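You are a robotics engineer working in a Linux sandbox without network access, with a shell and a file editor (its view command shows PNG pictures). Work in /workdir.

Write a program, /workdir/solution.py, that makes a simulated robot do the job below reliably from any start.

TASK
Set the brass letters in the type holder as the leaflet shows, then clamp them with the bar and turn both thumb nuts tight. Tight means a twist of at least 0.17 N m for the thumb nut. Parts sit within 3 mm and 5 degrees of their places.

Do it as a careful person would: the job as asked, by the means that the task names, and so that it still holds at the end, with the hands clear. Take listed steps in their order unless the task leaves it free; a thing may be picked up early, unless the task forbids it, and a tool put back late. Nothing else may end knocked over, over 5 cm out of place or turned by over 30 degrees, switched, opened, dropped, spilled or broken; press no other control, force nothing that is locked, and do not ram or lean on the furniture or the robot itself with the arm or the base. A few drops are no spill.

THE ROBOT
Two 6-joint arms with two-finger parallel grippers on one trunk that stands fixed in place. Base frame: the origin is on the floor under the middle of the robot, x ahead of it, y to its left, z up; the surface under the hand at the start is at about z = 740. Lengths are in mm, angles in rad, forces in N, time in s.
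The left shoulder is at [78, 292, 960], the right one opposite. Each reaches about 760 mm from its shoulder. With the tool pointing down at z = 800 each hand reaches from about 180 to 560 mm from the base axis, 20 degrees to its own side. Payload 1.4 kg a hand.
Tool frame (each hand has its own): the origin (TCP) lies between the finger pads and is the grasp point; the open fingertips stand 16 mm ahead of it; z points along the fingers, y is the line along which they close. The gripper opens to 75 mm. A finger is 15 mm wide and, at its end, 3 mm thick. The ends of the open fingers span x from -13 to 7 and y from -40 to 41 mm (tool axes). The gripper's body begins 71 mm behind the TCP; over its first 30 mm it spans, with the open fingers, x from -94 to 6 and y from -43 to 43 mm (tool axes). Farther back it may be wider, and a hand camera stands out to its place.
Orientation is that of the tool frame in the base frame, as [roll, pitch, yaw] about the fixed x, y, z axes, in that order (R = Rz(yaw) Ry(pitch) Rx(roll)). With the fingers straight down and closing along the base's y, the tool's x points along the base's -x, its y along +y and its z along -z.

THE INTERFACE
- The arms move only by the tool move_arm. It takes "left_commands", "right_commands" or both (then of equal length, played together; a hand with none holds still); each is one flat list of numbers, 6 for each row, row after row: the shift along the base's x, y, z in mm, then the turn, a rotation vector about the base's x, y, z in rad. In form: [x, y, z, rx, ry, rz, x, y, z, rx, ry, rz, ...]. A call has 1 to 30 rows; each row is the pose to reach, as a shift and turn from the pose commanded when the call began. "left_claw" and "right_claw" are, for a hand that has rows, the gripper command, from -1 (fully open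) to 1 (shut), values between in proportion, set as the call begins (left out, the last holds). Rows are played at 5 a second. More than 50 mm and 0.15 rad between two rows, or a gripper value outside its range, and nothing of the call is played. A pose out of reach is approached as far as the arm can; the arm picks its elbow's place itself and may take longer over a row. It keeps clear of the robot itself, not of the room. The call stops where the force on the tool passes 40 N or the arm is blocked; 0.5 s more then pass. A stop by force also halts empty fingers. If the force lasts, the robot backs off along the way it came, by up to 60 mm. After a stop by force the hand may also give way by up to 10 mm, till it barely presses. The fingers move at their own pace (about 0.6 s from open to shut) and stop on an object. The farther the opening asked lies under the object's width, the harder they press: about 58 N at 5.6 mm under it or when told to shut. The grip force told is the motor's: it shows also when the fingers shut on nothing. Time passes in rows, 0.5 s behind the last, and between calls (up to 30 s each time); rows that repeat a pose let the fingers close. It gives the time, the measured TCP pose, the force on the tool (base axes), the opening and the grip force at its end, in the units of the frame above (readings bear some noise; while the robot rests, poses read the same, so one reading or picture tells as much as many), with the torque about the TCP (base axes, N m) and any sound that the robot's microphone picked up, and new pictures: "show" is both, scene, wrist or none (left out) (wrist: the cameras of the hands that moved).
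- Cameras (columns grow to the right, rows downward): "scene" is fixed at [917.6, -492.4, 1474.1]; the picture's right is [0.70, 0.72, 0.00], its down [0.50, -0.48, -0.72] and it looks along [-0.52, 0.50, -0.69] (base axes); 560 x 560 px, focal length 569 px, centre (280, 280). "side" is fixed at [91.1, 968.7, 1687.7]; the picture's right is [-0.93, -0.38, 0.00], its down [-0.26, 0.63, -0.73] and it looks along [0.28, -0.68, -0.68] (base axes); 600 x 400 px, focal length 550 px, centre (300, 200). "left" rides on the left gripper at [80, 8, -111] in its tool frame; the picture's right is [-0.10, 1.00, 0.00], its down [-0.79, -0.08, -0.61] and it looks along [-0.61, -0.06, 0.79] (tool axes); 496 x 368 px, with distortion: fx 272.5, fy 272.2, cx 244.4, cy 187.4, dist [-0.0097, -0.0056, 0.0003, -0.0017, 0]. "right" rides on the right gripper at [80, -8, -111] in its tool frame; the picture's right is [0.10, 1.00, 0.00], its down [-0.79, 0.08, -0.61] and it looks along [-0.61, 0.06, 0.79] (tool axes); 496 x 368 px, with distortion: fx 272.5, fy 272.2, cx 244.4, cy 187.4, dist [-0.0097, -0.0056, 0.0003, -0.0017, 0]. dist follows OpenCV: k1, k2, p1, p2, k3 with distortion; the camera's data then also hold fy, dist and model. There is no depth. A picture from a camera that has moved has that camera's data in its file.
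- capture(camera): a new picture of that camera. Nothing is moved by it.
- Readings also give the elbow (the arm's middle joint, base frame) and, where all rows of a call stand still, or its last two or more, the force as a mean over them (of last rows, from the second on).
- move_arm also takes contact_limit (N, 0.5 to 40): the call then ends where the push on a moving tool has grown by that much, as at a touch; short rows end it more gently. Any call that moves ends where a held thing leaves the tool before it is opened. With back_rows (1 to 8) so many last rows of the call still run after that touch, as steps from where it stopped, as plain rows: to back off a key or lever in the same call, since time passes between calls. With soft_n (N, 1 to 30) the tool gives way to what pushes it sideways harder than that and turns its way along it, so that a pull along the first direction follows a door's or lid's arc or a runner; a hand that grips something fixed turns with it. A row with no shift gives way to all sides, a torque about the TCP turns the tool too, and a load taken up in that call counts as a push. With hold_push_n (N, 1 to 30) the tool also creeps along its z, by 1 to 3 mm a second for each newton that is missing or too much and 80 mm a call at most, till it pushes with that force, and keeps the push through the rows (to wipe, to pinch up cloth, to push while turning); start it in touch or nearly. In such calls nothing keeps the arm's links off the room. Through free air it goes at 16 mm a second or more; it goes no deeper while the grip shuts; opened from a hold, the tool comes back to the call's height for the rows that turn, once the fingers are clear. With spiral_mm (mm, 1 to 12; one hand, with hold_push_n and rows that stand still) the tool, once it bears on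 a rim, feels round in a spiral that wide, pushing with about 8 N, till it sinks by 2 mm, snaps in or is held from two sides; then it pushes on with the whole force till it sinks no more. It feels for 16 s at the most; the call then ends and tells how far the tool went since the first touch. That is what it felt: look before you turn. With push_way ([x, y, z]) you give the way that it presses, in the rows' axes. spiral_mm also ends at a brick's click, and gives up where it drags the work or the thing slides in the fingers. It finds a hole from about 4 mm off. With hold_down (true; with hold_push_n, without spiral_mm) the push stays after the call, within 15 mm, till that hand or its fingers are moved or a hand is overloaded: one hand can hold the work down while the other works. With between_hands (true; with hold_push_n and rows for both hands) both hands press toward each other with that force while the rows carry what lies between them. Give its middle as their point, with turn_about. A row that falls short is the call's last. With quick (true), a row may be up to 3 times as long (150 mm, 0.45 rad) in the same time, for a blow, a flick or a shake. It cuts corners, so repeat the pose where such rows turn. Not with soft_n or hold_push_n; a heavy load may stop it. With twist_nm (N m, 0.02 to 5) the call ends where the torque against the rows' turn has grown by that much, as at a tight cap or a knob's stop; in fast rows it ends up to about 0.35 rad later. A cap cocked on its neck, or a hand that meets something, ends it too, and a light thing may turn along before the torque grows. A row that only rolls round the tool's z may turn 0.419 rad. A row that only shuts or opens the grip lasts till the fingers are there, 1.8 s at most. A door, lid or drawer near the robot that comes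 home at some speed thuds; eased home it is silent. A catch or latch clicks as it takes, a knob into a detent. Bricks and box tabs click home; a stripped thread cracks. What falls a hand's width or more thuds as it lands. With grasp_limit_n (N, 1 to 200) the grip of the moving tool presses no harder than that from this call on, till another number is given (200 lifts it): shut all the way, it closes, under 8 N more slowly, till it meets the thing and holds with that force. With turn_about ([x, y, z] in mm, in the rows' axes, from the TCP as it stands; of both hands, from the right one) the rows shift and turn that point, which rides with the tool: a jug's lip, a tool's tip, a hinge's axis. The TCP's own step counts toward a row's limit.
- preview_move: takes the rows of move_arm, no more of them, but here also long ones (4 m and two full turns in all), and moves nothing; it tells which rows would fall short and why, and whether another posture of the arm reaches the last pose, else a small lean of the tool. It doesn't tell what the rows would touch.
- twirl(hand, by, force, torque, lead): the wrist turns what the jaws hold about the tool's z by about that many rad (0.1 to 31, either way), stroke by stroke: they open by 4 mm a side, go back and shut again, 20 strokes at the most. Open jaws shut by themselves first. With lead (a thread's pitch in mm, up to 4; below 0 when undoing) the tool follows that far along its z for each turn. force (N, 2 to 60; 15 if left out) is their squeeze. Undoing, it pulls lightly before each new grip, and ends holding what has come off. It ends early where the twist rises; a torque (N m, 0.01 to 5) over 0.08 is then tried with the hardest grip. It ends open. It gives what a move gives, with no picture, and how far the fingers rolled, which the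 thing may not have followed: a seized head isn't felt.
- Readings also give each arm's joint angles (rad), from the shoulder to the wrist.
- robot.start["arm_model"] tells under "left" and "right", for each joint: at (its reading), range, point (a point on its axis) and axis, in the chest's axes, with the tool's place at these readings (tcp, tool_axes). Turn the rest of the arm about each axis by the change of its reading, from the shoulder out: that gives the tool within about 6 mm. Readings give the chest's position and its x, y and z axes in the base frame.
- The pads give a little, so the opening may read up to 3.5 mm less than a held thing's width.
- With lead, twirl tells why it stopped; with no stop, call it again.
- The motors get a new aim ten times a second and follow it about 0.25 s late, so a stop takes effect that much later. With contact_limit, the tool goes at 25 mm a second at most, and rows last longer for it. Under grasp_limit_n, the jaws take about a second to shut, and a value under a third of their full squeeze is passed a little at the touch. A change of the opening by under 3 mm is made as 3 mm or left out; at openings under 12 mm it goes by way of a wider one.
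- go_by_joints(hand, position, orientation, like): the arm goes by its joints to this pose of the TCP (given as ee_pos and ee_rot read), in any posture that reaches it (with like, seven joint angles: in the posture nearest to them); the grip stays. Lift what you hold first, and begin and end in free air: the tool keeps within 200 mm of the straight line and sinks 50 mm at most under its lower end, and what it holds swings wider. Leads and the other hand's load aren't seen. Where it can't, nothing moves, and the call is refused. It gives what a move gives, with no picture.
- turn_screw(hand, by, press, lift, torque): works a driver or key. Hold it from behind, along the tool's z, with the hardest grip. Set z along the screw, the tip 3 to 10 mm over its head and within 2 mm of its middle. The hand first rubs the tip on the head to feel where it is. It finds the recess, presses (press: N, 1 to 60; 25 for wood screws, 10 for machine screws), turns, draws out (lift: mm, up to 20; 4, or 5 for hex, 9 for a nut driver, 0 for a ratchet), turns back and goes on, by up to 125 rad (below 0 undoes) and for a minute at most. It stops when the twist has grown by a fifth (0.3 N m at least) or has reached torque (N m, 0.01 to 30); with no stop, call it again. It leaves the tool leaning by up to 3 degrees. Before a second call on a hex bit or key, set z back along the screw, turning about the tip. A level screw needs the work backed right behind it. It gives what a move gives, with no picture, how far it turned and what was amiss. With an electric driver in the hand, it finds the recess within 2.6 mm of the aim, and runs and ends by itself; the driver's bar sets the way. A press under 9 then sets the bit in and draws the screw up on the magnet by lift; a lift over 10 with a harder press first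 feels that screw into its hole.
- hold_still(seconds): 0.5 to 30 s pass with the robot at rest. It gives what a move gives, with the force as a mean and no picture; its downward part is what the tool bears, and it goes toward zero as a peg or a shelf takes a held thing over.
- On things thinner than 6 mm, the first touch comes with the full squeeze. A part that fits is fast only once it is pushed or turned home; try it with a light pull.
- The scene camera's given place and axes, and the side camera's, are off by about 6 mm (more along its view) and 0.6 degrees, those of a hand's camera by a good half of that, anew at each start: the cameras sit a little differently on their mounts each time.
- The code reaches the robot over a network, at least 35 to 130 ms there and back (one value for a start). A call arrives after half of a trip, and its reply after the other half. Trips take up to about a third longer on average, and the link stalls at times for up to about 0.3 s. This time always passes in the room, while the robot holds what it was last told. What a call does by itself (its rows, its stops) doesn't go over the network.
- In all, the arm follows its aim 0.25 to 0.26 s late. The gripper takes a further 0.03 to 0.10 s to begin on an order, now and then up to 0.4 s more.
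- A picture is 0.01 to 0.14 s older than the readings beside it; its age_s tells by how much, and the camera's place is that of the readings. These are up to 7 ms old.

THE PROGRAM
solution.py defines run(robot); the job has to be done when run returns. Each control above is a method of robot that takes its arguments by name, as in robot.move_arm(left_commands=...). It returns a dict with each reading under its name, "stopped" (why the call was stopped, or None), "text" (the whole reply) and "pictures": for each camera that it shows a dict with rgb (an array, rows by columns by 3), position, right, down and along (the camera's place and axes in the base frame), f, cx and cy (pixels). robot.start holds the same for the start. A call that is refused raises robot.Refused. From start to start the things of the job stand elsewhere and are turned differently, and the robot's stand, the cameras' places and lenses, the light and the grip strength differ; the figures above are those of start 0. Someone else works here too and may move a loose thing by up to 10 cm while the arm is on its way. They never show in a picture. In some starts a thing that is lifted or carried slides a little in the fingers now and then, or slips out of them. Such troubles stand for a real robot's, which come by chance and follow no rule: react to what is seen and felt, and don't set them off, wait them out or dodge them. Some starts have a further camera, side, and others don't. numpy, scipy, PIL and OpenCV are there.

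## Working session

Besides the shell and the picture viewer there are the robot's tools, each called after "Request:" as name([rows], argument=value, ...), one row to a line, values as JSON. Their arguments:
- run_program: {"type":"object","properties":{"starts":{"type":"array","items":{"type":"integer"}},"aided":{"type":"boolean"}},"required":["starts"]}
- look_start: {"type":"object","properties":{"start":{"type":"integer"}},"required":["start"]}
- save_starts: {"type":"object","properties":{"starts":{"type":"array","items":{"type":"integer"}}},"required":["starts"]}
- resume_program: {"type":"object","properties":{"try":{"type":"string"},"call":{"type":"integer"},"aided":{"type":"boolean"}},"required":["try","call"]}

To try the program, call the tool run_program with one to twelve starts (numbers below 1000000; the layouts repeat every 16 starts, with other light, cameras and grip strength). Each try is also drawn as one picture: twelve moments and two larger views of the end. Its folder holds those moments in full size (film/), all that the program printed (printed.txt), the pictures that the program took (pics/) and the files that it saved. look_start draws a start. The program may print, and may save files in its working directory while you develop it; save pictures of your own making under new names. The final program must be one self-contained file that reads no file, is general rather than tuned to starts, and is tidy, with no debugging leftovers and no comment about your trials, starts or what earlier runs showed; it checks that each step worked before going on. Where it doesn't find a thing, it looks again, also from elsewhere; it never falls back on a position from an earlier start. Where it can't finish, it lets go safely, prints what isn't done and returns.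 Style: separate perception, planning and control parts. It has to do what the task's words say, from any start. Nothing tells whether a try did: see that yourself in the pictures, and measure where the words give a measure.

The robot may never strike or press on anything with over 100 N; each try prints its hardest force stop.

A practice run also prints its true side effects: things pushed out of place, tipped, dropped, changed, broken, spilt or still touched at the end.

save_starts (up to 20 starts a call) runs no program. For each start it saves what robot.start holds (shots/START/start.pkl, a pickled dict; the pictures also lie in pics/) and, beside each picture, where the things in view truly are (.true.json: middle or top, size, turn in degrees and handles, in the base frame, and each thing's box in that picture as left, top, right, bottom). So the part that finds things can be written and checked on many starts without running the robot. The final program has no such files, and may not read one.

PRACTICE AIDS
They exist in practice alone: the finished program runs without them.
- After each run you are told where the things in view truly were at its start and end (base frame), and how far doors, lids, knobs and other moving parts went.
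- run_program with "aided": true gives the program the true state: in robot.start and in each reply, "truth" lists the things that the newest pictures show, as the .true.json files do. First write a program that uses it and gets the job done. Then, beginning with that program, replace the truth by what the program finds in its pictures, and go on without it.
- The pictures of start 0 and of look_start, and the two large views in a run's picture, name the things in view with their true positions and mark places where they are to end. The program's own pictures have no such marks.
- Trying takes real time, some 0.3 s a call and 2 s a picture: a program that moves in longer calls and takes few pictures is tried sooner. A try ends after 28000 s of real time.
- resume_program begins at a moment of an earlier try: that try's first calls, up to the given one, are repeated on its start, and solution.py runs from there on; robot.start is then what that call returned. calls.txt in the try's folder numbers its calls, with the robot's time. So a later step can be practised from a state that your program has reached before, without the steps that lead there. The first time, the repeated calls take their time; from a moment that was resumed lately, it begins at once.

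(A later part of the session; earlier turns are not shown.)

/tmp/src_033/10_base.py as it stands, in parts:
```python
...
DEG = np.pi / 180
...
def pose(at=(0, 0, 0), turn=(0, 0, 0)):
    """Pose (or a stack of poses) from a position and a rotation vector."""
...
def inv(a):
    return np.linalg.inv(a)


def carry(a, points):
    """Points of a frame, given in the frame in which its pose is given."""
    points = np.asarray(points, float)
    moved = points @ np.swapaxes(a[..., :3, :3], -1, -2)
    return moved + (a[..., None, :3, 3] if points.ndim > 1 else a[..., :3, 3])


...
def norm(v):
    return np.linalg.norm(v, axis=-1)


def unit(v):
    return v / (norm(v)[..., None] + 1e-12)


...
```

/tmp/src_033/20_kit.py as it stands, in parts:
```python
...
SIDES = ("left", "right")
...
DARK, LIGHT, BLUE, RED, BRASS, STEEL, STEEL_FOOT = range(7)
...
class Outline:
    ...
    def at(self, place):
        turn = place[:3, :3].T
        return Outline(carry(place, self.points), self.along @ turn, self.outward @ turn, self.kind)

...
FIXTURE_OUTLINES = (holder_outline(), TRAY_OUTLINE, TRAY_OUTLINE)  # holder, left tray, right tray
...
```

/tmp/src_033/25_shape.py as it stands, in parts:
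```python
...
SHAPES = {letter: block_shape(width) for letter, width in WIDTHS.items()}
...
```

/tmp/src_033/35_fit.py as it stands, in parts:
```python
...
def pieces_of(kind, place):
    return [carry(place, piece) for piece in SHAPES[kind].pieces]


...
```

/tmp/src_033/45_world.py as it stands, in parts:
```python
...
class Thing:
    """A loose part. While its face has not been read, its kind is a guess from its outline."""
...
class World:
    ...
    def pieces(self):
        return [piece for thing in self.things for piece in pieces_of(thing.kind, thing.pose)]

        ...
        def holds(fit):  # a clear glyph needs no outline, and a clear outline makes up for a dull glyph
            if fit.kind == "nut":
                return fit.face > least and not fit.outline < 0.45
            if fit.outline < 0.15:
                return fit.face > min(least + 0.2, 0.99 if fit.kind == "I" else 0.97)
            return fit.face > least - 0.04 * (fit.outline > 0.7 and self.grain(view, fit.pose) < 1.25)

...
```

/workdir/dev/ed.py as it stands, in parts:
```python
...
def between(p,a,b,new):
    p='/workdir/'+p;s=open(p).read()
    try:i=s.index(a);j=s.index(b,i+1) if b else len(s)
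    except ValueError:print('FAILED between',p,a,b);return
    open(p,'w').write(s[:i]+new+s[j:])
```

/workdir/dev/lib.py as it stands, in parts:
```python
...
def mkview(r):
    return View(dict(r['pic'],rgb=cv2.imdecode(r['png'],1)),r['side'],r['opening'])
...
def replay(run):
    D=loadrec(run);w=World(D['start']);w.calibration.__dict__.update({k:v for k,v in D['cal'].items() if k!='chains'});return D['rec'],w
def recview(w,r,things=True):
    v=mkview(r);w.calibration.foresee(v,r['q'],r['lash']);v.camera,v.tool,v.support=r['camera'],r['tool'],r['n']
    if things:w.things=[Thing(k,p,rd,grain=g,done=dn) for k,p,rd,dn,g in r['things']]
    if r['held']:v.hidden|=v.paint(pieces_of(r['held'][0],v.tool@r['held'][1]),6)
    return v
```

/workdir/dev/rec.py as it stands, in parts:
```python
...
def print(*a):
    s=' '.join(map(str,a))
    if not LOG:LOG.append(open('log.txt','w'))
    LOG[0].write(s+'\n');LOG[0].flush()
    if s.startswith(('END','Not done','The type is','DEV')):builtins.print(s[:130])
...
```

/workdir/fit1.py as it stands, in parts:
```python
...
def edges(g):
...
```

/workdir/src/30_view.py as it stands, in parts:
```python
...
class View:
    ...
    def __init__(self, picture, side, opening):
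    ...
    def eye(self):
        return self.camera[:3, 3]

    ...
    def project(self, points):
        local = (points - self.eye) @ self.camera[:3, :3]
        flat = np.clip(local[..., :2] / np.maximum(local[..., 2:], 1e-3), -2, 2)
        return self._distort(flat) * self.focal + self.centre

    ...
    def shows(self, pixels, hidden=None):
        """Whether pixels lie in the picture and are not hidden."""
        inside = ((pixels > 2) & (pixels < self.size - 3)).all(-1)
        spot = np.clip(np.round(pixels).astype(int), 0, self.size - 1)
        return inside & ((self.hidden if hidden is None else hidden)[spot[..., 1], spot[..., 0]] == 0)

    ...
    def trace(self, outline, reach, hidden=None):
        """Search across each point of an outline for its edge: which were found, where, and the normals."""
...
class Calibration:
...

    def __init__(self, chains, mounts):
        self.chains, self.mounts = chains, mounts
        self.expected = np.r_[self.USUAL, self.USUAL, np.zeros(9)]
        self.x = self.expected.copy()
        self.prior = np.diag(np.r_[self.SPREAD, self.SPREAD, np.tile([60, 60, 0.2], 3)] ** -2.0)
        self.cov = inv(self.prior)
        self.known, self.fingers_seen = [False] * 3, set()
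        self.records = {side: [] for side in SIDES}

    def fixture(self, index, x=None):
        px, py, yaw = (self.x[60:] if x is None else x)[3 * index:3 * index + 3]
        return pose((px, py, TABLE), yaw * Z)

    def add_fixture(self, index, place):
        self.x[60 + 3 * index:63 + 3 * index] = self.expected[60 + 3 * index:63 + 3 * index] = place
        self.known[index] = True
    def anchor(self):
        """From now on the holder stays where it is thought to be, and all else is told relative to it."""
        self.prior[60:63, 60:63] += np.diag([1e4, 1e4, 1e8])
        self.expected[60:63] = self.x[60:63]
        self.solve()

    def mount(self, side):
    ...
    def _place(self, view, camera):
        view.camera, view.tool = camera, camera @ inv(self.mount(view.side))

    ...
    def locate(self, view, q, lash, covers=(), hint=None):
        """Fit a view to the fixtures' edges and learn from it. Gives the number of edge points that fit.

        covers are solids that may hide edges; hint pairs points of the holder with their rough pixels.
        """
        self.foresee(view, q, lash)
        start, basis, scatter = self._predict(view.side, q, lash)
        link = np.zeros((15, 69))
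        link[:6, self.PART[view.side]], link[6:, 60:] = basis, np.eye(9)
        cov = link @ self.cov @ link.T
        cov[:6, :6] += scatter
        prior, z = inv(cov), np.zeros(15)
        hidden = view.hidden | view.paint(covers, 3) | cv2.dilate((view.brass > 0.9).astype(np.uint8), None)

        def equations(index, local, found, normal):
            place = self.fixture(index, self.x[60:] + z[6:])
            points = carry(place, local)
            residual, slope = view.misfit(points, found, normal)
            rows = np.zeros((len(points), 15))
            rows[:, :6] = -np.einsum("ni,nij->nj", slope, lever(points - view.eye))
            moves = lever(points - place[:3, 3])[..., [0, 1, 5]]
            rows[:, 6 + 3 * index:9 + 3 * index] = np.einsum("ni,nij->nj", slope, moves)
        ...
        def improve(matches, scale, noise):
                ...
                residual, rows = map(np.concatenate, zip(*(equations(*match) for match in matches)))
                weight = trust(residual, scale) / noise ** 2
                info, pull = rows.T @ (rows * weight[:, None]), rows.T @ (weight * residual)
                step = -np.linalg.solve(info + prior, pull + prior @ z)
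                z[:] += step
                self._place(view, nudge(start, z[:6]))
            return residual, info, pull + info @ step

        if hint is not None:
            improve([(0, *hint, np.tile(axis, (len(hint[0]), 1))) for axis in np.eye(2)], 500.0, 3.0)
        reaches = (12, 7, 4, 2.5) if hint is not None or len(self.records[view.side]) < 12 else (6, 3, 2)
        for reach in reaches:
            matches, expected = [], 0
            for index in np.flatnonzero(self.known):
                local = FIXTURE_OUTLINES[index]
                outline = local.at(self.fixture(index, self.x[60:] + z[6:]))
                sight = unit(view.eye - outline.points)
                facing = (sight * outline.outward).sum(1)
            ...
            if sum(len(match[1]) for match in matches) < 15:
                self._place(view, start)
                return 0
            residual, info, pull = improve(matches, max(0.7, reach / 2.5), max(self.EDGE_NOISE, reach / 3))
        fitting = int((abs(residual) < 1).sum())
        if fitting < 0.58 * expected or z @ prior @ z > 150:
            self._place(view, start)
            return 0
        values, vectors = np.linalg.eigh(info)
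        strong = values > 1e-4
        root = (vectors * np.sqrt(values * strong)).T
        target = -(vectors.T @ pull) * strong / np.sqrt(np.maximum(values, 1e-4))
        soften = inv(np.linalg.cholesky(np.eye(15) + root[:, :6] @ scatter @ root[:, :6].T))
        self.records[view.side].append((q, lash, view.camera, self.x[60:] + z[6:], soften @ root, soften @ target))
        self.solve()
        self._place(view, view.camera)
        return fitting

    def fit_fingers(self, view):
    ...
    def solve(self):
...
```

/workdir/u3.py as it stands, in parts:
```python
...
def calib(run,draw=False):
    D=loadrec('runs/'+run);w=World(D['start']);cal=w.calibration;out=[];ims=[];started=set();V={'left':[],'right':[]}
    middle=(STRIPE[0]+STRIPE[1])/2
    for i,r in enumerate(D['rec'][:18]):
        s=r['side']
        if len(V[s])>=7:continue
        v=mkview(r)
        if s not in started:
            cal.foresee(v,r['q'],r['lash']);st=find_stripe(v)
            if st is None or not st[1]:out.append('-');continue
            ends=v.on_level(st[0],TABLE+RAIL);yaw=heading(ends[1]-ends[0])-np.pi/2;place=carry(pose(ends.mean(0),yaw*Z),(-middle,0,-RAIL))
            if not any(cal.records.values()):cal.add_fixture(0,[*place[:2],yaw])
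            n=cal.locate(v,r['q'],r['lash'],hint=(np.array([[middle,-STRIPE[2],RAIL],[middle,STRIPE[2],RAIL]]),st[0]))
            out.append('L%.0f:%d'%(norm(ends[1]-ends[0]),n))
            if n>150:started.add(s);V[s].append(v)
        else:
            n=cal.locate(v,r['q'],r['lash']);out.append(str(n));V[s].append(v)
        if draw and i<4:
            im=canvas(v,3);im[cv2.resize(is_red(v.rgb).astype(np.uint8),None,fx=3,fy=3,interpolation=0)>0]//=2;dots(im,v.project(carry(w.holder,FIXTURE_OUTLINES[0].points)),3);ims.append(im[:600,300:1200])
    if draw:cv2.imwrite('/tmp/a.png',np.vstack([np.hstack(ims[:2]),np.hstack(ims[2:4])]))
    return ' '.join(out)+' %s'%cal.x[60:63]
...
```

```bash
cd /workdir && cat > u4.py <<'P'
from dev.lib import *
# u4.py run x,y,z n,n,.. : close-ups with the belief before each view
run=sys.argv[1];R,w=replay('runs/'+run);ims=[]
for spec in sys.argv[2:]:
  p,ns=spec.split(':');p=np.array(list(map(float,p.split(','))))
  for n in map(int,ns.split(',')):
    v=recview(w,R[n]);c=v.project(p);raw=cv2.imdecode(R[n]['png'],1)[:,:,::-1];h=int(40*v.focal[0]/norm(p-v.eye))
    im=cv2.resize(cv2.getRectSubPix(np.ascontiguousarray(raw),(2*h,2*h),tuple(map(float,c))),(200,200),interpolation=cv2.INTER_CUBIC)
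    recview(w,R[min(n+1,len(R)-1)]);th=min(w.things,key=lambda t:norm(t.middle-p),default=None);th=th if th and norm(th.middle-p)<30 else None
    s='#%d %s'%(n,R[n]['side'][0])+(' %s%s t%.0f'%(th.kind,'' if th.read else '?',np.arccos(np.clip(th.pose[2,2],-1,1))/DEG) if th else '')
    if th:
        for q in (v.project(carry(th.pose,SHAPES[th.kind].points[::3]))-c)*100/h+99.5:
            if (q>0).all() and (q<199).all():im[int(q[1]),int(q[0])]=(0,255,0)
    cv2.putText(im,s,(2,14),0,.5,(0,255,0));ims.append(im)
while len(ims)%6:ims.append(0*ims[0])
cv2.imwrite('/tmp/a.png',np.vstack([np.hstack(ims[i:i+6]) for i in range(0,len(ims),6)]))
P
python u4.py 034_start31 396,219,757:118,119,122,124,132,133; cat src/60_grasp.py
```

```text
# ======================================================================================
# Planning: grasps, and putting a part down on the way to take it anew
# ======================================================================================

LIFT = 46.0  # parts are approached and left straight upward, by this much
TIPPED = 15 * DEG  # a block let go at this tilt falls flat
SLOT_TILT = 10  # degrees: a block enters its slot with one edge of its foot first
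MARGINS = ((2.5, 12.0), (0.0, 8.0))  # clearance, and opening beyond the part's width: as a rule, and at a pinch


def pad_points(step, low):
    """Points on the inner face of a finger."""
    points = grid(np.arange(6, -25, -step), [0], np.arange(15, low, -step))
    return points[points[:, 0] > np.interp(points[:, 2], *FLARE)]


def pinches(height, rise, pitches):
    """Tool poses that take a flat thing at the origin from above, the fingers ending at a rise; and their costs."""
    tools = pointing_down(0 * Z, 0.0, np.multiply(pitches, DEG))
    pad = carry(tools, pad_points(1.0, 0))
    lowest = pad[..., 2].min(1) - 1
    bearing = pad[..., 2] - lowest[:, None] < height - rise
    middle = (pad[..., 0] * bearing).sum(1) / bearing.sum(1)
    return shifted(tools, np.c_[-middle, 0 * middle, rise - lowest]), (35 / bearing.sum(1)) ** 2


NUT_PINCHES = pinches(NUT_HEIGHT, 2.7, range(-90, 91, 10))
BAR_PINCHES = pinches(BAR_HEIGHT, 1.2, range(-55, 56, 5))


@lru_cache(maxsize=None)
def grasps_of(kind):
    """Ways to hold a part: tool poses in its frame, the widths between the pads, and their costs."""
    if kind not in WIDTHS:
        (ways, effort), yaws = (BAR_PINCHES, (-90, 90)) if kind == "bar" else (NUT_PINCHES, range(0, 360, 15))
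        tools = (spin(Z, np.multiply(yaws, DEG))[:, None] @ ways).reshape(-1, 4, 4)
        return tools, np.full(len(tools), 2 * SHAPES[kind].corners[:, 0].max()), np.tile(effort, len(yaws))
    frames = [(pose(19 * Z, np.pi / 2 * Z), BODY_DEPTH), (pose(18 * Z), WIDTHS[kind]),
              (pose(TYPE_HEIGHT / 2 * Z, np.pi / 2 * X), TYPE_HEIGHT)]
    flip, pitch, aside, deeper = grid((0, np.pi), range(-180, 180, 10), (-5, 0, 5), (-4, 0)).T
    ways = pointing_down(0 * Z, flip, pitch * DEG) @ pose(np.c_[aside, 0 * aside, deeper - TIP])
    tools = np.concatenate([frame @ ways for frame, _ in frames])
    widths = np.repeat([width for _, width in frames], len(ways))
    pad = carry(tools, pad_points(2.0, -12))
    area = 4 * np.any([((pad > low) & (pad < high)).all(-1) for low, high in SHAPES[kind].boxes], 0).sum(1)
    on_foot = ((pad[..., 2] < FOOT_HEIGHT + 3) & (abs(pad[..., 1]) < WIDTHS[kind] / 2 + 3)).any(1)
    keep = (area > 60) & ~(on_foot & (abs(tools[:, 0, 1]) > 0.5))
    return tools[keep], widths[keep], (45 / area[keep]) ** 2 + 0.15 * abs(tools[keep, 2, 1])


def strain(calibration, side, tools):
    """How awkward tool poses are for an arm; infinite where it cannot take them."""
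    q = calibration.joints(side, tools)
    slack = calibration.chains[side].slack(q)
    stretch = np.nan_to_num(q[..., 2]) - 0.24
    cost = 0.4 * np.exp(-np.maximum(slack, 0) / 0.12) + 0.6 * np.exp(-np.maximum(stretch - 0.2, 0) / 0.2)
    return np.where((slack > 0.07) & (stretch > 0.24), cost, np.inf)


def standoff(tools):
    """Where a hand comes from and goes back to: straight up, but along its fingers close to the robot's plate."""
    back = tools[..., :3, 2] / tools[..., 2:3, 2]
    return shifted(tools, LIFT * np.where(tools[..., :1, 3] < 220, back, Z))


def grasp_costs(world, thing, places, least, play, ways=None, rise=1.0):
    """The cost of each grasp with each arm, for a part at each of these poses and up to this share of the standoff."""
    grasps, widths = (ways or grasps_of(thing.kind))[:2]
    space, walls = world.space([thing]), Space(robot_solids(world.chains))
    tools = np.asarray(places)[:, None] @ grasps
    costs = np.full((len(tools), len(SIDES), len(grasps)), np.inf)
    at, which = np.nonzero(tools[..., 2, 2] < -np.cos(57 * DEG))
    tools = np.array([tools[at, which], (1 - rise) * tools[at, which] + rise * standoff(tools[at, which])])
    strains = np.array([strain(world.calibration, side, tools).max(0) for side in SIDES]).T
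    for width in set(widths):
        some = (widths[which] == width) & np.isfinite(strains).any(1)
        if some.any():
            low, high = tools[:, some]
            room = np.minimum(space.room(low, width + play), walls.room(high, width + play))
            cost = 0.5 * np.exp(-np.maximum(room, 0) / 3) + 0.25 * np.arccos(np.minimum(-low[:, 2, 2], 1)) ** 2
            costs[at[some], :, which[some]] = strains[some] + np.where(room > least, cost, np.inf)[:, None]
    return costs


def free_spots(world, thing):
    """Points on the table or a tray with room round them, near each arm and between both."""
    spots = grid(np.arange(255, 480, 20), np.arange(-420, 421, 20), [TABLE])
    spots = spots[carry(inv(world.holder), spots)[:, 0] > -195]
    room = np.full(len(spots), 90.0)
    for index, half in enumerate((HOLDER_HALF, TRAY_HALF, TRAY_HALF)):
        depth = depth_in(spots, box(world.calibration.fixture(index), (*np.negative(half), -200), (*half, 200)))
        room = np.minimum(room, abs(depth) + 20 if index else depth)
        spots[depth < 0, 2] = FELT
    for solid in world.space([thing]).solids:
        if TABLE + 12 < corners(solid)[:, 2].max() < CRUISE:
            room = np.minimum(room, depth_in(spots + 8 * Z, solid))
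    chosen = []
    for anchor in ((300, 0), (340, 0), (350, 200), (350, -200)):
        apart = np.min([norm(spots - spot) for spot in chosen + [0 * Z]], 0)
        merit = np.where((room > 45) & (apart > 50), room - 0.3 * norm(spots[:, :2] - anchor), -np.inf)
        if np.isfinite(merit.max()):
            chosen.append(spots[np.argmax(merit)])
    return chosen


def releases(thing):
    """The tilts at which a part can be let go on its way; one that is turned over may fall the last bit."""
    rest = int(np.argmax(RESTS[:, 2, :3] @ thing.pose[2, :3]))
    if thing.kind == "nut" and not thing.upright:
        return spin(unit(np.cross(thing.pose[2, :3], Z)), np.array([0, 40, 140, 180]) * DEG)
    if rest == 0:
        return RESTS[:1]
    if rest == 5:
        return pose(turn=[(np.pi / 2 + TIPPED) * X, (LEAN + TIPPED) * Y, np.pi * X, TIPPED * X, TIPPED * Y, 0 * X])
    return np.array([RESTS[rest], spin(unit(gap(RESTS[rest], RESTS[0])[3:]), TIPPED), RESTS[0]])


def stopovers(world, thing, rests):
    """Poses of a part with these tilts on the free spots."""
    turns = (spin(Z, np.arange(0, 360, 20 if thing.kind in WIDTHS else 30) * DEG)[:, None] @ rests).reshape(-1, 4, 4)
    return np.reshape([resting(thing.kind, turns, spot, spot[2]) for spot in free_spots(world, thing)], (-1, 4, 4))


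@dataclass
class Move:
    """One pick and place, and the cost of the whole way of which it is the first step."""

    thing: Thing
    side: str
    grasp: np.ndarray
    width: float
    play: float
    target: np.ndarray
    last: bool
    cost: float


def plan_move(world, thing, goals, goal_costs):
    """The first move of the cheapest way to bring a part to one of its goal poses; None if there is none."""
    grasps, widths, effort = grasps_of(thing.kind)
    for penalty, (least, play) in enumerate(MARGINS):
        taking = grasp_costs(world, thing, [thing.pose], least, play)[0] + 1 + effort + penalty
        for side, grasp in thing.barred:
            taking[SIDES.index(side), norm(gap(grasps, grasp)[:, 3:]) < 5 * DEG] = np.inf
        places, ending = goals, goal_costs
        if np.isfinite(taking.min()) and (taking + ending).min() > 2.6 + penalty and thing.kind != "bar":
            stops = stopovers(world, thing, releases(thing))
            costs = grasp_costs(world, thing, stops, least + 1, play)
            places = np.concatenate([goals, stops])
            for _ in range(3):
                onward = (costs + 1 + effort + ending.min(0)).min((1, 2))
                ending = np.concatenate([goal_costs, costs + onward[:, None, None]])
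        total = taking + ending
        place, arm, k = np.unravel_index(np.argmin(total), total.shape)
        if np.isfinite(total.min()):
            return Move(thing, SIDES[arm], grasps[k], widths[k], play, places[place], place < len(goals), total.min())
    return None


def plan_aside(world, side, thing, hold, width):
    """For each free spot a pose in which a held part can be let go there, the best first; at a pinch a little higher."""
    hanging = pointing_down(0 * Z) @ shifted(hold, -hold[:3, 3])
    tilts = np.array([*(RESTS if thing.kind in WIDTHS else releases(thing)), hanging])
    stops = np.concatenate([shifted(stopovers(world, thing, tilts), drop * Z) for drop in (0, 3, 7)])
    costs = grasp_costs(world, thing, stops, 0.5, 8.0, (inv(hold)[None], np.array([width])))[:, SIDES.index(side), 0]
    costs += 1 - stops[:, 2, 2] + norm(stops[:, :3, 3] - thing.middle) / 1000 + np.repeat([0, 1, 2], len(stops) // 3)
    chosen = []
    for k in np.argsort(costs):
        if np.isfinite(costs[k]) and all(norm((stops[k] - other)[:2, 3]) > 35 for other in chosen):
            chosen.append(stops[k])
    return chosen


def plan_away(world, thing):
    """The next move toward standing a part upright on a free spot, where it is easy to see and to take."""
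    goals = stopovers(world, thing, RESTS[:1] if thing.kind in WIDTHS else releases(thing))
    return plan_move(world, thing, goals, grasp_costs(world, thing, goals, 2.0, 9.0))


def plan_search(world, centre):
    """Points from above which the whole table is seen, the nearest to a centre first."""
    spots = carry(world.holder, grid(np.arange(-170, 200, 120), np.arange(-480, 481, 160), [20]))
    spots = spots[world.on_table(spots) & (spots[:, 0] > 200)]
    return [centre * (1, 1, 0) + (TABLE + 20) * Z, *spots[np.argsort(norm(spots - centre))]]


def slot_places(word, side, half):
    """The letters of a word, each with its pose in the holder when its row is closed up."""
    ends = np.cumsum([WIDTHS[letter] for letter in word]) - half
    x = side * (SLOT_INNER + SLOT_OUTER) / 2
    return [(letter, pose((x, end - WIDTHS[letter] / 2, FLOOR))) for letter, end in zip(word, ends)]


def in_slot(world, goal, x, y, z, tilt=0.0, away=0.0):
    """A block's pose near its goal: shifted, its top leaning toward the robot and away from its neighbour."""
    axes = world.holder[:3, :3]
    return nudge(goal, np.r_[axes @ (x, y, z), axes @ (-away * DEG, -tilt * DEG, 0)])


def letter_costs(world, thing, goals, least):
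    """The cost of each grasp for setting a block, held by its front and back with the fingers off its neighbours."""
    costs = np.maximum(grasp_costs(world, thing, goals, least, 0.0, rise=0.3),
                       grasp_costs(world, thing, in_slot(world, goals, 0, 3, RAIL - FLOOR, SLOT_TILT), least - 0.7, 0.0))
    return np.where(abs(grasps_of(thing.kind)[0][:, 0, 1]) < 0.5, np.inf, costs)


def plan_letter(world, thing, place):
    """The next move toward setting a block in its slot; at a pinch a finger may graze its neighbour."""
    if thing.leans:  # its tilt is known too poorly for the slot
        move = plan_away(world, thing)
        return move and replace(move, last=False, cost=move.cost + 2)
    goals = world.holder @ place @ spin(Z, np.array([0, np.pi][:1 + (thing.kind in REVERSIBLE)]))
    moves = (plan_move(world, thing, goals, letter_costs(world, thing, goals, least)) for least in (1.2, -0.5))
    return next(filter(None, moves), None)


# ======================================================================================
# Planning: the bar and the nuts
# ======================================================================================

BAR_DROP = 2.5  # the fingers do not fit between the rows, so the bar is let go this far over the studs


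def plan_bar(world, bar):
    """The move that brings the bar, held at its middle, over the studs."""
    goals = world.holder @ pose((STUD_TOP + BAR_DROP) * Z) @ spin(Z, np.array([0, np.pi]))
    return plan_move(world, bar, goals, grasp_costs(world, bar, goals, 0.5, 8.0))


def plan_bar_end(world, bar, end):
    """A move that takes the bar beyond the rows, by the hole over one stud, and brings it down."""
    ways, widths, effort = grasps_of("bar")
    hole, goal = STUDS[end], world.holder @ pose(BAR_SEAT * Z)
    spots = np.outer([0.86, 0.9, 0.95, 1.0], hole) + 0.8 * Z
    grasps = (pose(spots)[:, None] @ ways).reshape(-1, 4, 4)
    effort = (effort + norm(spots - hole)[:, None] / 200).ravel()
    costs = grasp_costs(world, bar, [bar.pose, goal], 0.3, 8.0, (grasps, np.resize(widths, len(grasps)))).max(0) + effort
    for side, grasp in bar.barred:
        costs[SIDES.index(side), norm(gap(grasps, grasp)[:, 3:]) < 3 * DEG] += 1
    arm, k = np.unravel_index(np.argmin(costs), costs.shape)
    return Move(bar, SIDES[arm], grasps[k], widths[0], 8.0, goal, True, costs[arm, k]) if np.isfinite(costs.min()) else None


class Groping:
    """Keeps count of where a hole has been felt for, as shifts from where the stud's tip is thought to be."""

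    SPOTS = grid(np.arange(-6, 6.1, 0.5), np.arange(-6, 6.1, 0.5), [0])
    SINK = 2.3  # a touch that ends this far under the highest one has found the hole

    def __init__(self):
        self.touches = []  # where each began and ended
        self.strays = []  # by how much each landing missed its aim

    @property
    def top(self):
        return max(end[2] for _, end in self.touches)

    def _covered(self, start, ends):
        """How surely the hole would have sunk on at each spot, in going from a start to each of some ends."""
        spots, ways = self.SPOTS - start * (1, 1, 0), (ends - start)[..., None, :] * (1, 1, 0)
        share = np.clip((spots * ways).sum(-1) / (norm(ways) ** 2 + 1e-6), 0, 1)
        return 0.85 * np.exp(-norm(spots - share[..., None] * ways) ** 2)

    def _chances(self):
        near = lambda point: np.exp(-norm(self.SPOTS - point * (1, 1, 0)) / 1.3)
        return near(0 * Z) * np.prod([near(end) if end[2] < self.top - self.SINK else 1 - self._covered(start, end)
                                      for start, end in self.touches], 0)

    def landing(self):
        """Where to aim next from above. The first landing is beside the hole, and tells the height of the tip."""
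        if not self.strays:
            return 4.0 * X
        return self.SPOTS[np.argmax(self._chances())] - np.sum(self.strays, 0) / (len(self.strays) + 0.3) + self.top * Z

    def sweep(self, start):
        """Where to slide next."""
        gain = self._covered(start, self.SPOTS) @ self._chances() / (norm(self.SPOTS - start * (1, 1, 0)) + 8)
        return self.SPOTS[np.argmax(gain)] + self.top * Z

    def sank(self, start, end):
        """Take note of a touch that went from a start to an end. Tells whether the hole has sunk on."""
        self.touches.append((start, end))
        return end[2] < self.top - self.SINK


@dataclass
class Stroke:
    """A clockwise turn of a nut on its stud: the hold, the yaw at which it begins, and its angle."""

    side: str
    stud: np.ndarray
    pinch: np.ndarray
    yaw: float
    angle: float
    cost: float

    def tool(self, height, turned=0.0):
        """The tool's pose with the nut's underside at this height over the holder's base."""
        return shifted(self.stud, np.multiply.outer(height, Z)) @ spin(Z, self.yaw - np.asarray(turned)) @ self.pinch


def plan_strokes(world, end, without):
    """For each arm, and each way to pinch a nut, the longest stroke on a stud."""
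    stud, step = world.holder @ pose(STUDS[end]), 10 * DEG
    ways, effort = NUT_PINCHES
    heights = pose(np.outer([CLAMPED + 1, STUD_TOP], Z))
    tools = stud @ heights[:, None, None] @ spin(Z, -step * np.arange(36)) @ ways[:, None]
    upright = ways[:, 2, 2] < -np.cos(45 * DEG)
    free = np.zeros(tools.shape[1:3], bool)
    free[upright] = world.space(without).room(tools[:, upright], 2 * NUT_RADIUS + 10).min(0) > 1.5
    strokes = []
    for side in SIDES:
        costs = np.where(free, strain(world.calibration, side, tools).max(0), np.inf)
        starts = strain(world.calibration, side, standoff(tools[1]))
        worst = np.maximum.accumulate([np.roll(costs, -k, 1) for k in range(19)])[3:]
        worst = np.maximum(worst, starts) + 9 / np.arange(3, 19)[:, None, None]
        best = [np.unravel_index(np.argmin(worst[:, way]), worst[:, way].shape) for way in range(len(ways))]
        strokes.append([Stroke(side, stud, ways[way], -step * first, step * (steps + 3),
                               worst[steps, way, first] + effort[way] + 1 + ways[way, 2, 2])
                        for way, (steps, first) in enumerate(best)])
    return strokes


def plan_nut(world, nut, end):
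    """The next move toward having a nut in the fingers at the start of a stroke, and that stroke."""
    strokes, grasps = plan_strokes(world, end, [nut]), grasps_of("nut")[0]
    costs = np.array([np.resize([stroke.cost for stroke in row], len(grasps)) for row in strokes])
    move = plan_move(world, nut, strokes[0][0].stud[None], (costs - min(costs.min(), 9))[None])
    if not move:
        return None, None
    row = strokes[SIDES.index(move.side)]
    return move, row[np.argmin(norm(gap(grasps, move.grasp))) % len(row)]
```

View /tmp/a.png

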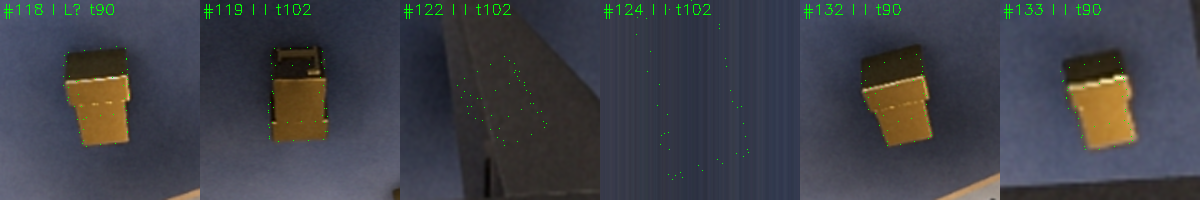

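```bash
cd /workdir && awk '/pick bar|seek_bar/{f=1} f' runs/034_start34/log.txt | grep -v "^       \|bar end" | cut -c1-140 | head -120
```

```text
  pick bar(501,-370,760) right w21 cost 2.1 last  [t1242 c736]
     look #139 r t1248 n0 jump [0. 0. 0.]
  lay_bar   [t1255 c745]
     look #140 r t1260 n0 jump [ 0.  0. -0.] held [-0.2 -0.2 -0.3 -0.   0.1 -0. ] f0.51 o0.92
     look #141 r t1262 n49 jump [-0.5  0.3 -0.7] held [-1.5  0.2  1.4 -0.   0.2 -0. ] f0.40 o0.79
     look #142 r t1282 n82 jump [ 0.1 -0.8 -1.2]
     look #143 r t1286 n119 jump [0.5 0.8 0.6]
     look #144 l t1298 n181 jump [-0.7 -0.3 -1. ]
     look #145 l t1304 n97 jump [ 0.7  0.1 -0.1]
     locate_bar True [-1.1 -3.  37.  -0.1 -3.  37. ] [530.8  -7.6 781. ]
  lower_bar_end 0  [t1304 c771]
  pick bar(531,-8,781) right w21 cost 0.4 last  [t1304 c771]
     look #146 r t1315 n122 jump [-0.5  0.8 -0.4]
     sank False [3.8 0.8 2.2]
     sank False [-2.9  0.6  0.1]
     sank False [ 1.6 -1.3  0.2]
     sank False [-2.7 -2.2  0.2]
     is_caught False
     sank False [-2.1  0.7  0.1]
     sank True [ 0.5  1.5 -6.8]
     look #147 r t1360 n118 jump [-0.1 -0.   0.8]
     look #148 r t1365 n116 jump [ 0.9 -0.1  1.1]
     look #149 r t1369 n128 jump [0.1 0.4 0.5]
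     look #150 r t1373 n91 jump [ 0.6 -0.8 -0.3]
     look #151 l t1384 n184 jump [-0.1 -1.2 -0.9]
     look #152 l t1390 n99 jump [ 0.5 -0.5  0.3]
     locate_bar True [-1.   0.5 19.  -0.6  0.5 19. ] [530.6  -4.1 763. ]
  pick nut(550,-270,753) right w24 cost 1.4 last  [t1390 c817]
     look #153 r t1400 n80 jump [0.2 0.3 0.8]
  start_nut right 180  [t1407 c828]
     look #154 r t1412 n86 jump [-0.1  1.1 -1.1] held [ 0.4  0.   0.2 -0.  -0.   0. ] fnan o0.38
     look #155 r t1414 n65 jump [0.2 1.1 0.7] held [ 0.1 -0.  -0.   0.  -0.1 -0. ] fnan o0.57
     sank False [ 2.5  0.1 -2.4]
     sank False [-0.7  0.1 -2.4]
     sank False [ 3.  -3.6 -2.2]
     sank True [-1.2  2.6 -5.8]
     turn   h33.0 M0.07 lag -0.5 F[-4.7 -2.1 -1.8] g23  t1439
     look #156 r t1452 n102 jump [ 0.4 -0.1 -0.9]
     nut_height 32.5
     turn   h32.5 M0.08 lag -0.2 F[-2.9 -1.  -0.1] g16  t1469
     close_in [-1.  -0.7 -4.1] x2 [-0.5  0.2 -0.4]
     turn   h32.0 M0.10 lag -0.4 F[0.5 0.7 0.9] g16  t1489
     close_in [-1.9 -1.7 -6.2] x1 [1.2 0.7 0.2]
     turn   h31.5 M0.05 lag -0.3 F[-2.1 -1.3 -0.6] g16  t1508
     close_in [-0.5 -0.9 -2.9] x3 [1.5 0.4 1.8]
     turn   h31.0 M0.02 lag -0.2 F[-2.4 -0.7  0.2] g16  t1530
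     close_in [ 2.4  1.2 -1. ] x1 [ 0.8  0.4 -0.8]
     turn   h30.5 M0.03 lag -0.5 F[-4.2 -1.3  0.2] g16  t1548
     close_in [ 0.3 -0.3 -5.1] x1 [ 0.6 -0.3  0.6]
     turn   h30.0 M0.04 lag -0.5 F[-2.9 -1.5  0.4] g16  t1566
     close_in [ 2.3  1.  -3.1] x1 [-0.4 -0.6 -0.3]
     turn   h29.5 M0.02 lag -0.4 F[-1.5  0.1 -0.2] g16  t1584
     look #157 r t1588 n151 jump [0.4 0.4 1.6]
     nut_height 28.1
     look #158 r t1598 n118 jump [ 0.8  0.3 -0.9]
     nut_height 28.9
     turn   h28.9 M0.01 lag -0.4 F[-3.1 -1.2 -0.4] g17  t1610
     close_in [ 1.7 -0.5 -6.7] x1 [0.9 0.  1. ]
     turn   h28.4 M0.02 lag -0.2 F[-5.4 -0.8 -0.3] g16  t1628
     close_in [-2.  -1.3 -4.8] x1 [-0.6 -0.3 -0.9]
     turn   h27.9 M0.05 lag -0.4 F[-2.2  0.1 -0.9] g16  t1646
     close_in [ 0.2 -0.5 -4.4] x1 [-1.6 -0.6 -0.6]
     turn   h27.4 M0.03 lag -0.4 F[-3.5 -1.  -0.1] g16  t1664
     close_in [-0.2 -0.9 -4.8] x1 [0.8 0.5 2.2]
     turn   h27.0 M0.14 lag -0.9 F[ 0.3 -0.2  1.5] g17  t1682
     close_in [0.9 0.3 3.1] x2 [ 0.3  0.4 -2.3]
     pull_tight 0.26 read 0.00 0.04 0.01 0.23 0.17 0.07 0.11 0.27 0.28 tilt 10 angle 180
     look #159 r t1712 n0 jump [-0.7 -0.3  0.9]
     nut_height 26.7
  pick nut(650,-251,752 t41) right w24 cost 1.6 last  [t1712 c952]
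     look #160 r t1718 n30 jump [0.6 0.3 1. ]
  put [355.   -3.2 747.7] tilt 40  [t1725 c961]
     look #161 r t1730 n27 jump [0.4 0.1 0.4] held [ 1.  -0.1  0.7 -0.  -0.   0. ] fnan o0.76
     look #162 r t1738 n30 jump [-0.3 -0.1 -0.4]
  pick nut!(356,-8,745) left w24 cost 1.4 last  [t1738 c972]
     look #163 l t1752 n0 jump [-0.  0.  0.]
  start_nut left 180  [t1759 c984]
     look #164 l t1764 n124 jump [0.3 1.1 0.2] held [ 0.1  0.  -0.1 -0.  -0.1  0. ] fnan o0.86
     look #165 l t1766 n109 jump [0.4 0.4 0.2] held [-0.  -0.  -0.1 -0.  -0.1  0. ] fnan o0.60
     sank False [3.1 0.2 0.5]
     sank False [-0.2 -1.7  0.7]
     sank False [0.3 3.2 0.8]
     sank False [-3.2 -3.5  0.5]
     is_caught False
     sank True [-0.9 -1.3 -3.3]
     turn   h33.0 M-0.01 lag -0.5 F[-0.6  0.7 -0.8] g22  t1800
     look #166 l t1813 n132 jump [ 0.2 -0.5 -0. ]
     nut_height 30.5
     turn   h30.5 M0.00 lag -0.3 F[-1.1 -0.2  1. ] g16  t1832
     turn   h30.0 M0.00 lag -0.3 F[ 0.9 -0.4  2.5] g16  t1849
     close_in [-0.1 -0.7  5.8] x1 [-1.3  0.1 -1.1]
     turn   h29.5 M0.05 lag -0.3 F[ 2.5 -1.2  1.7] g16  t1867
     close_in [-2.4  0.8 -2.8] x2 [-0.6  0.6 -1.7]
     turn   h29.0 M0.02 lag -0.2 F[-2.2  0.9  0.4] g17  t1888
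     close_in [-0.9  0.1 -3.7] x1 [-0.8 -0.2 -2.1]
     turn   h28.5 M0.06 lag -0.4 F[-0.5  0.2  0.1] g16  t1906
     turn   h28.0 M0.05 lag -0.5 F[-0.8  0.5 -0.5] g16  t1922
     turn   h27.5 M0.04 lag -0.5 F[ 0.9 -0.1 -0.6] g16  t1939
     look #167 l t1943 n98 jump [0.8 1.1 0.3]
     nut_height 28.7
     look #168 l t1953 n134 jump [-0.3 -0.5  0.2]
     nut_height 29.1
     turn   h29.1 M0.06 lag -0.7 F[-2.4 -0.2 -0.5] g16  t1965
     close_in [-1.  -0.6  2.4] x1 [-0.4  0.1 -1.5]
     turn   h28.6 M0.05 lag -0.4 F[ 2.1 -1.1  0.2] g16  t1984
     close_in [-3.1  0.2 -3.2] x1 [0.9 0.2 0.7]
     turn   h28.1 M0.00 lag -0.4 F[ 2.3 -0.4  0.2] g16  t2003
     close_in [-1.6  0.2 -2.2] x2 [-0.5  0.  -1.3]
     turn   h27.6 M-0.01 lag -0.1 F[ 1.9 -0.5  0.4] g16  t2023
     close_in [ 0.5 -0.4  2.8] x1 [-0.4  0.9 -0.2]
     turn   h27.1 M0.14 lag -0.7 F[ 2.4 -1.4  0.6] g18  t2042
     close_in [ 2.3 -1.1  7.5] x3 [ 1.5 -1.3  6.5]
     shut to 0.0
Trying again: the nut is not between the fingers.
  recover F!(534,220,763) P!(403,285,763)  [t2061 c1098]
     look #169 l t2083 n0 jump [ 0.3  0.5 -0.2]
     look #170 l t2087 n79 jump [-0.4 -1.  -0.1]
     nut_height None
     look #171 l t2090 n0 jump [-0.  0.  0.]
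     nut_height None
```

```bash
cd /workdir && PYTHONPATH=. python - <<'P'
from dev.ed import *
f='src/30_view.py'
between(f,"    def __init__(self, chains, mounts):","    def fixture(",'''    def __init__(self, chains, mounts):
        self.chains, self.mounts = chains, mounts
        self.forget()

    def forget(self):
        self.expected = np.r_[self.USUAL, self.USUAL, np.zeros(9)]
        self.x = self.expected.copy()
        self.prior = np.diag(np.r_[self.SPREAD, self.SPREAD, np.tile([60, 60, 0.2], 3)] ** -2.0)
        self.cov = inv(self.prior)
        self.known, self.fingers_seen = [False] * 3, set()
        self.records = {side: [] for side in SIDES}
        self.home = None  # where the holder first stood
        self.astray = 0  # views in a row that should have shown the holder and did not

''')
sub(f,'''        self.expected[60:63] = self.x[60:63]
        self.solve()
''','''        self.expected[60:63], self.home = self.x[60:63], self.fixture(0)
        self.solve()

    def move_holder(self, step):
        """The holder has been moved; what the earlier views told of the arms still holds."""
        for places in [self.x[60:], self.expected[60:]] + [record[3] for record in sum(self.records.values(), [])]:
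            places[:3] += step
''')
sub(f,'''        covers are solids that may hide edges; hint pairs points of the holder with their rough pixels.
''','''        covers are solids that may hide edges. hint pairs points of the holder with their rough pixels,
        and frees a holder that was anchored.
''')
sub(f,'''        cov[:6, :6] += scatter
        prior, z''','''        cov[:6, :6] += scatter
        freed = hint is not None and self.home is not None
        cov[6:9, 6:9] += freed * np.diag([20, 20, 0.1]) ** 2
        prior, z''')
between(f,"        if hint is not None:\n            improve(","        values, vectors = np.linalg.eigh(info)",'''        hints = [(0, *hint, np.tile(axis, (len(hint[0]), 1))) for axis in np.eye(2)] if hint else []
        if hints:
            improve(hints, 500.0, 3.0)
        for reach in (12, 7, 4, 2.5) if hints or len(self.records[view.side]) < 12 else (6, 3, 2):
            matches, expected = [], []
            for index in np.flatnonzero(self.known):
                local = FIXTURE_OUTLINES[index]
                outline = local.at(self.fixture(index, self.x[60:] + z[6:]))
                sight = unit(view.eye - outline.points)
                facing = (sight * outline.outward).sum(1)
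                clear = np.select([outline.kind == DARK, outline.kind == LIGHT], [facing < -0.03, facing > 0.2], True)
                keep = clear & (sight[:, 2] > 0.3) & ((outline.kind >= BLUE) | (reach < 7))
                good, found, normal = view.trace(outline[keep], reach, hidden)
                matches.append((index, local.points[keep][good], found[good], normal[good]))
                expected.append(view.shows(view.project(outline.points[keep]), hidden).sum())
            if sum(len(match[1]) for match in matches) < 15:
                fits = np.zeros(0, bool)
                break
            residual, info, pull = improve(matches + hints * 3 * (reach > 5), max(0.7, reach / 2.5),
                                           max(self.EDGE_NOISE, reach / 3))
            fits = (abs(residual) < 1) & (z @ prior @ z < 150)
        self.share = (expected[0], fits[:len(matches[0][1])].sum()) if expected else (0, 0)
        if expected and expected[0] > 60:
            self.astray = self.astray + 1 if fits[:len(matches[0][1])].sum() < 0.45 * expected[0] else 0
        if fits.sum() < max(0.58 * sum(expected), 1):
            self._place(view, start)
            return 0
        if freed:
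            self.move_holder(z[6:9])
            z[6:9] = 0
''')
sub(f,"        return fitting\n","        return int(fits.sum())\n")
P
python u3.py all > /tmp/after2.txt; python - <<'P'
for f in('after','after2'):
    L=[l.split('[')[0].split()[1:] for l in open('/tmp/%s.txt'%f)]
    n=[[int(x.split(':')[-1]) if x!='-' else -1 for x in l] for l in L]
    print(f,sum(x==0 for l in n for x in l),sum(x==-1 for l in n for x in l),sum(map(sum,n))/len(n),sorted(int(x.split(':')[1]) for l in L for x in l if ':' in x)[:12], sorted(x for l in n for x in l if x>=0)[:8])
P
cat > u5.py <<'P'
from dev.lib import *
import copy as cp
allv=[]
for run in sys.argv[1:]:
    R,w=replay('runs/'+run);cal=w.calibration;cal.home=w.holder;cal.solve=lambda:None;out=[]
    for i,r in enumerate(R):
        if i<26 or 'x' not in r:continue
        cal.x=r['x'].copy();cal.records={s:[0]*20 for s in SIDES};v=mkview(r)
        w.things=[Thing(k,p,rd,grain=g,done=dn) for k,p,rd,dn,g in r['things']]
        cov=w.pieces()+(pieces_of(r['held'][0],r['tool']@r['held'][1]) if r['held'] else [])
        n=cal.locate(v,r['q'],r['lash'],cov);e,f=cal.share
        if e>30:allv.append((e,f/e));
        if e>30 and f<0.55*e:out.append('#%d %d/%d'%(i,f,e))
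    print(run,' '.join(out))
a=np.array(allv);print(len(a),(a[:,0]>60).sum(),np.percentile(a[a[:,0]>60,1],[1,5,25,50]))
P
python u5.py 034_start34 034_start32 034_start29 033_start24 034_start33 034_start36 | cut -c1-900
```

```text
after 0 15 3373.375 [242, 246, 251, 257, 260, 261, 261, 261, 263, 265, 267, 268] [160, 164, 167, 169, 169, 169, 173, 174]
after2 0 15 3373.40625 [242, 246, 253, 257, 260, 261, 261, 261, 265, 265, 267, 268] [160, 164, 166, 169, 169, 170, 172, 173]
034_start34 #89 23/66 #134 16/38 #169 2/58 #170 4/57 #171 4/50 #172 6/92 #173 6/42 #174 3/32 #175 5/54 #176 5/78 #177 5/44 #178 2/59 #179 4/42 #180 4/110 #181 3/108 #182 6/47 #183 1/58 #184 5/46 #185 3/37 #186 7/50 #187 5/62 #188 4/47 #189 9/78 #190 5/84 #191 7/48 #192 3/58 #193 6/99 #194 0/46 #195 2/45 #196 3/62 #197 17/144 #198 3/33 #199 4/91 #200 3/63 #201 1/70 #202 2/36 #204 1/57 #205 3/82 #206 4/52 #207 3/39 #208 2/35 #209 3/73 #210 0/60 #211 1/60 #212 1/75 #213 0/63 #214 0/63 #215 2/74 #216 6/73 #217 5/67 #218 2/64 #219 0/63 #221 2/48 #222 4/41 #223 1/64 #224 0/63 #227 3/41 #228 0/67 #229 3/75 #231 7/74 #232 3/66 #233 0/64 #234 0/65 #236 6/53 #237 4/69 #238 1/73 #239 1/64 #241 7/74 #242 6/67 #243 2/69 #244 2/64 #246 2/45 #247 2/42 #248 2/66 #249 1/65
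034_start32 #180 33/74 #185 37/74 #187 17/35 #202 35/97
034_start29 #82 44/109 #112 64/137 #165 1/53 #179 26/51
033_start24 
034_start33 
034_start36 #150 5/32
802 661 [0.01 0.08 0.9  0.97]
```

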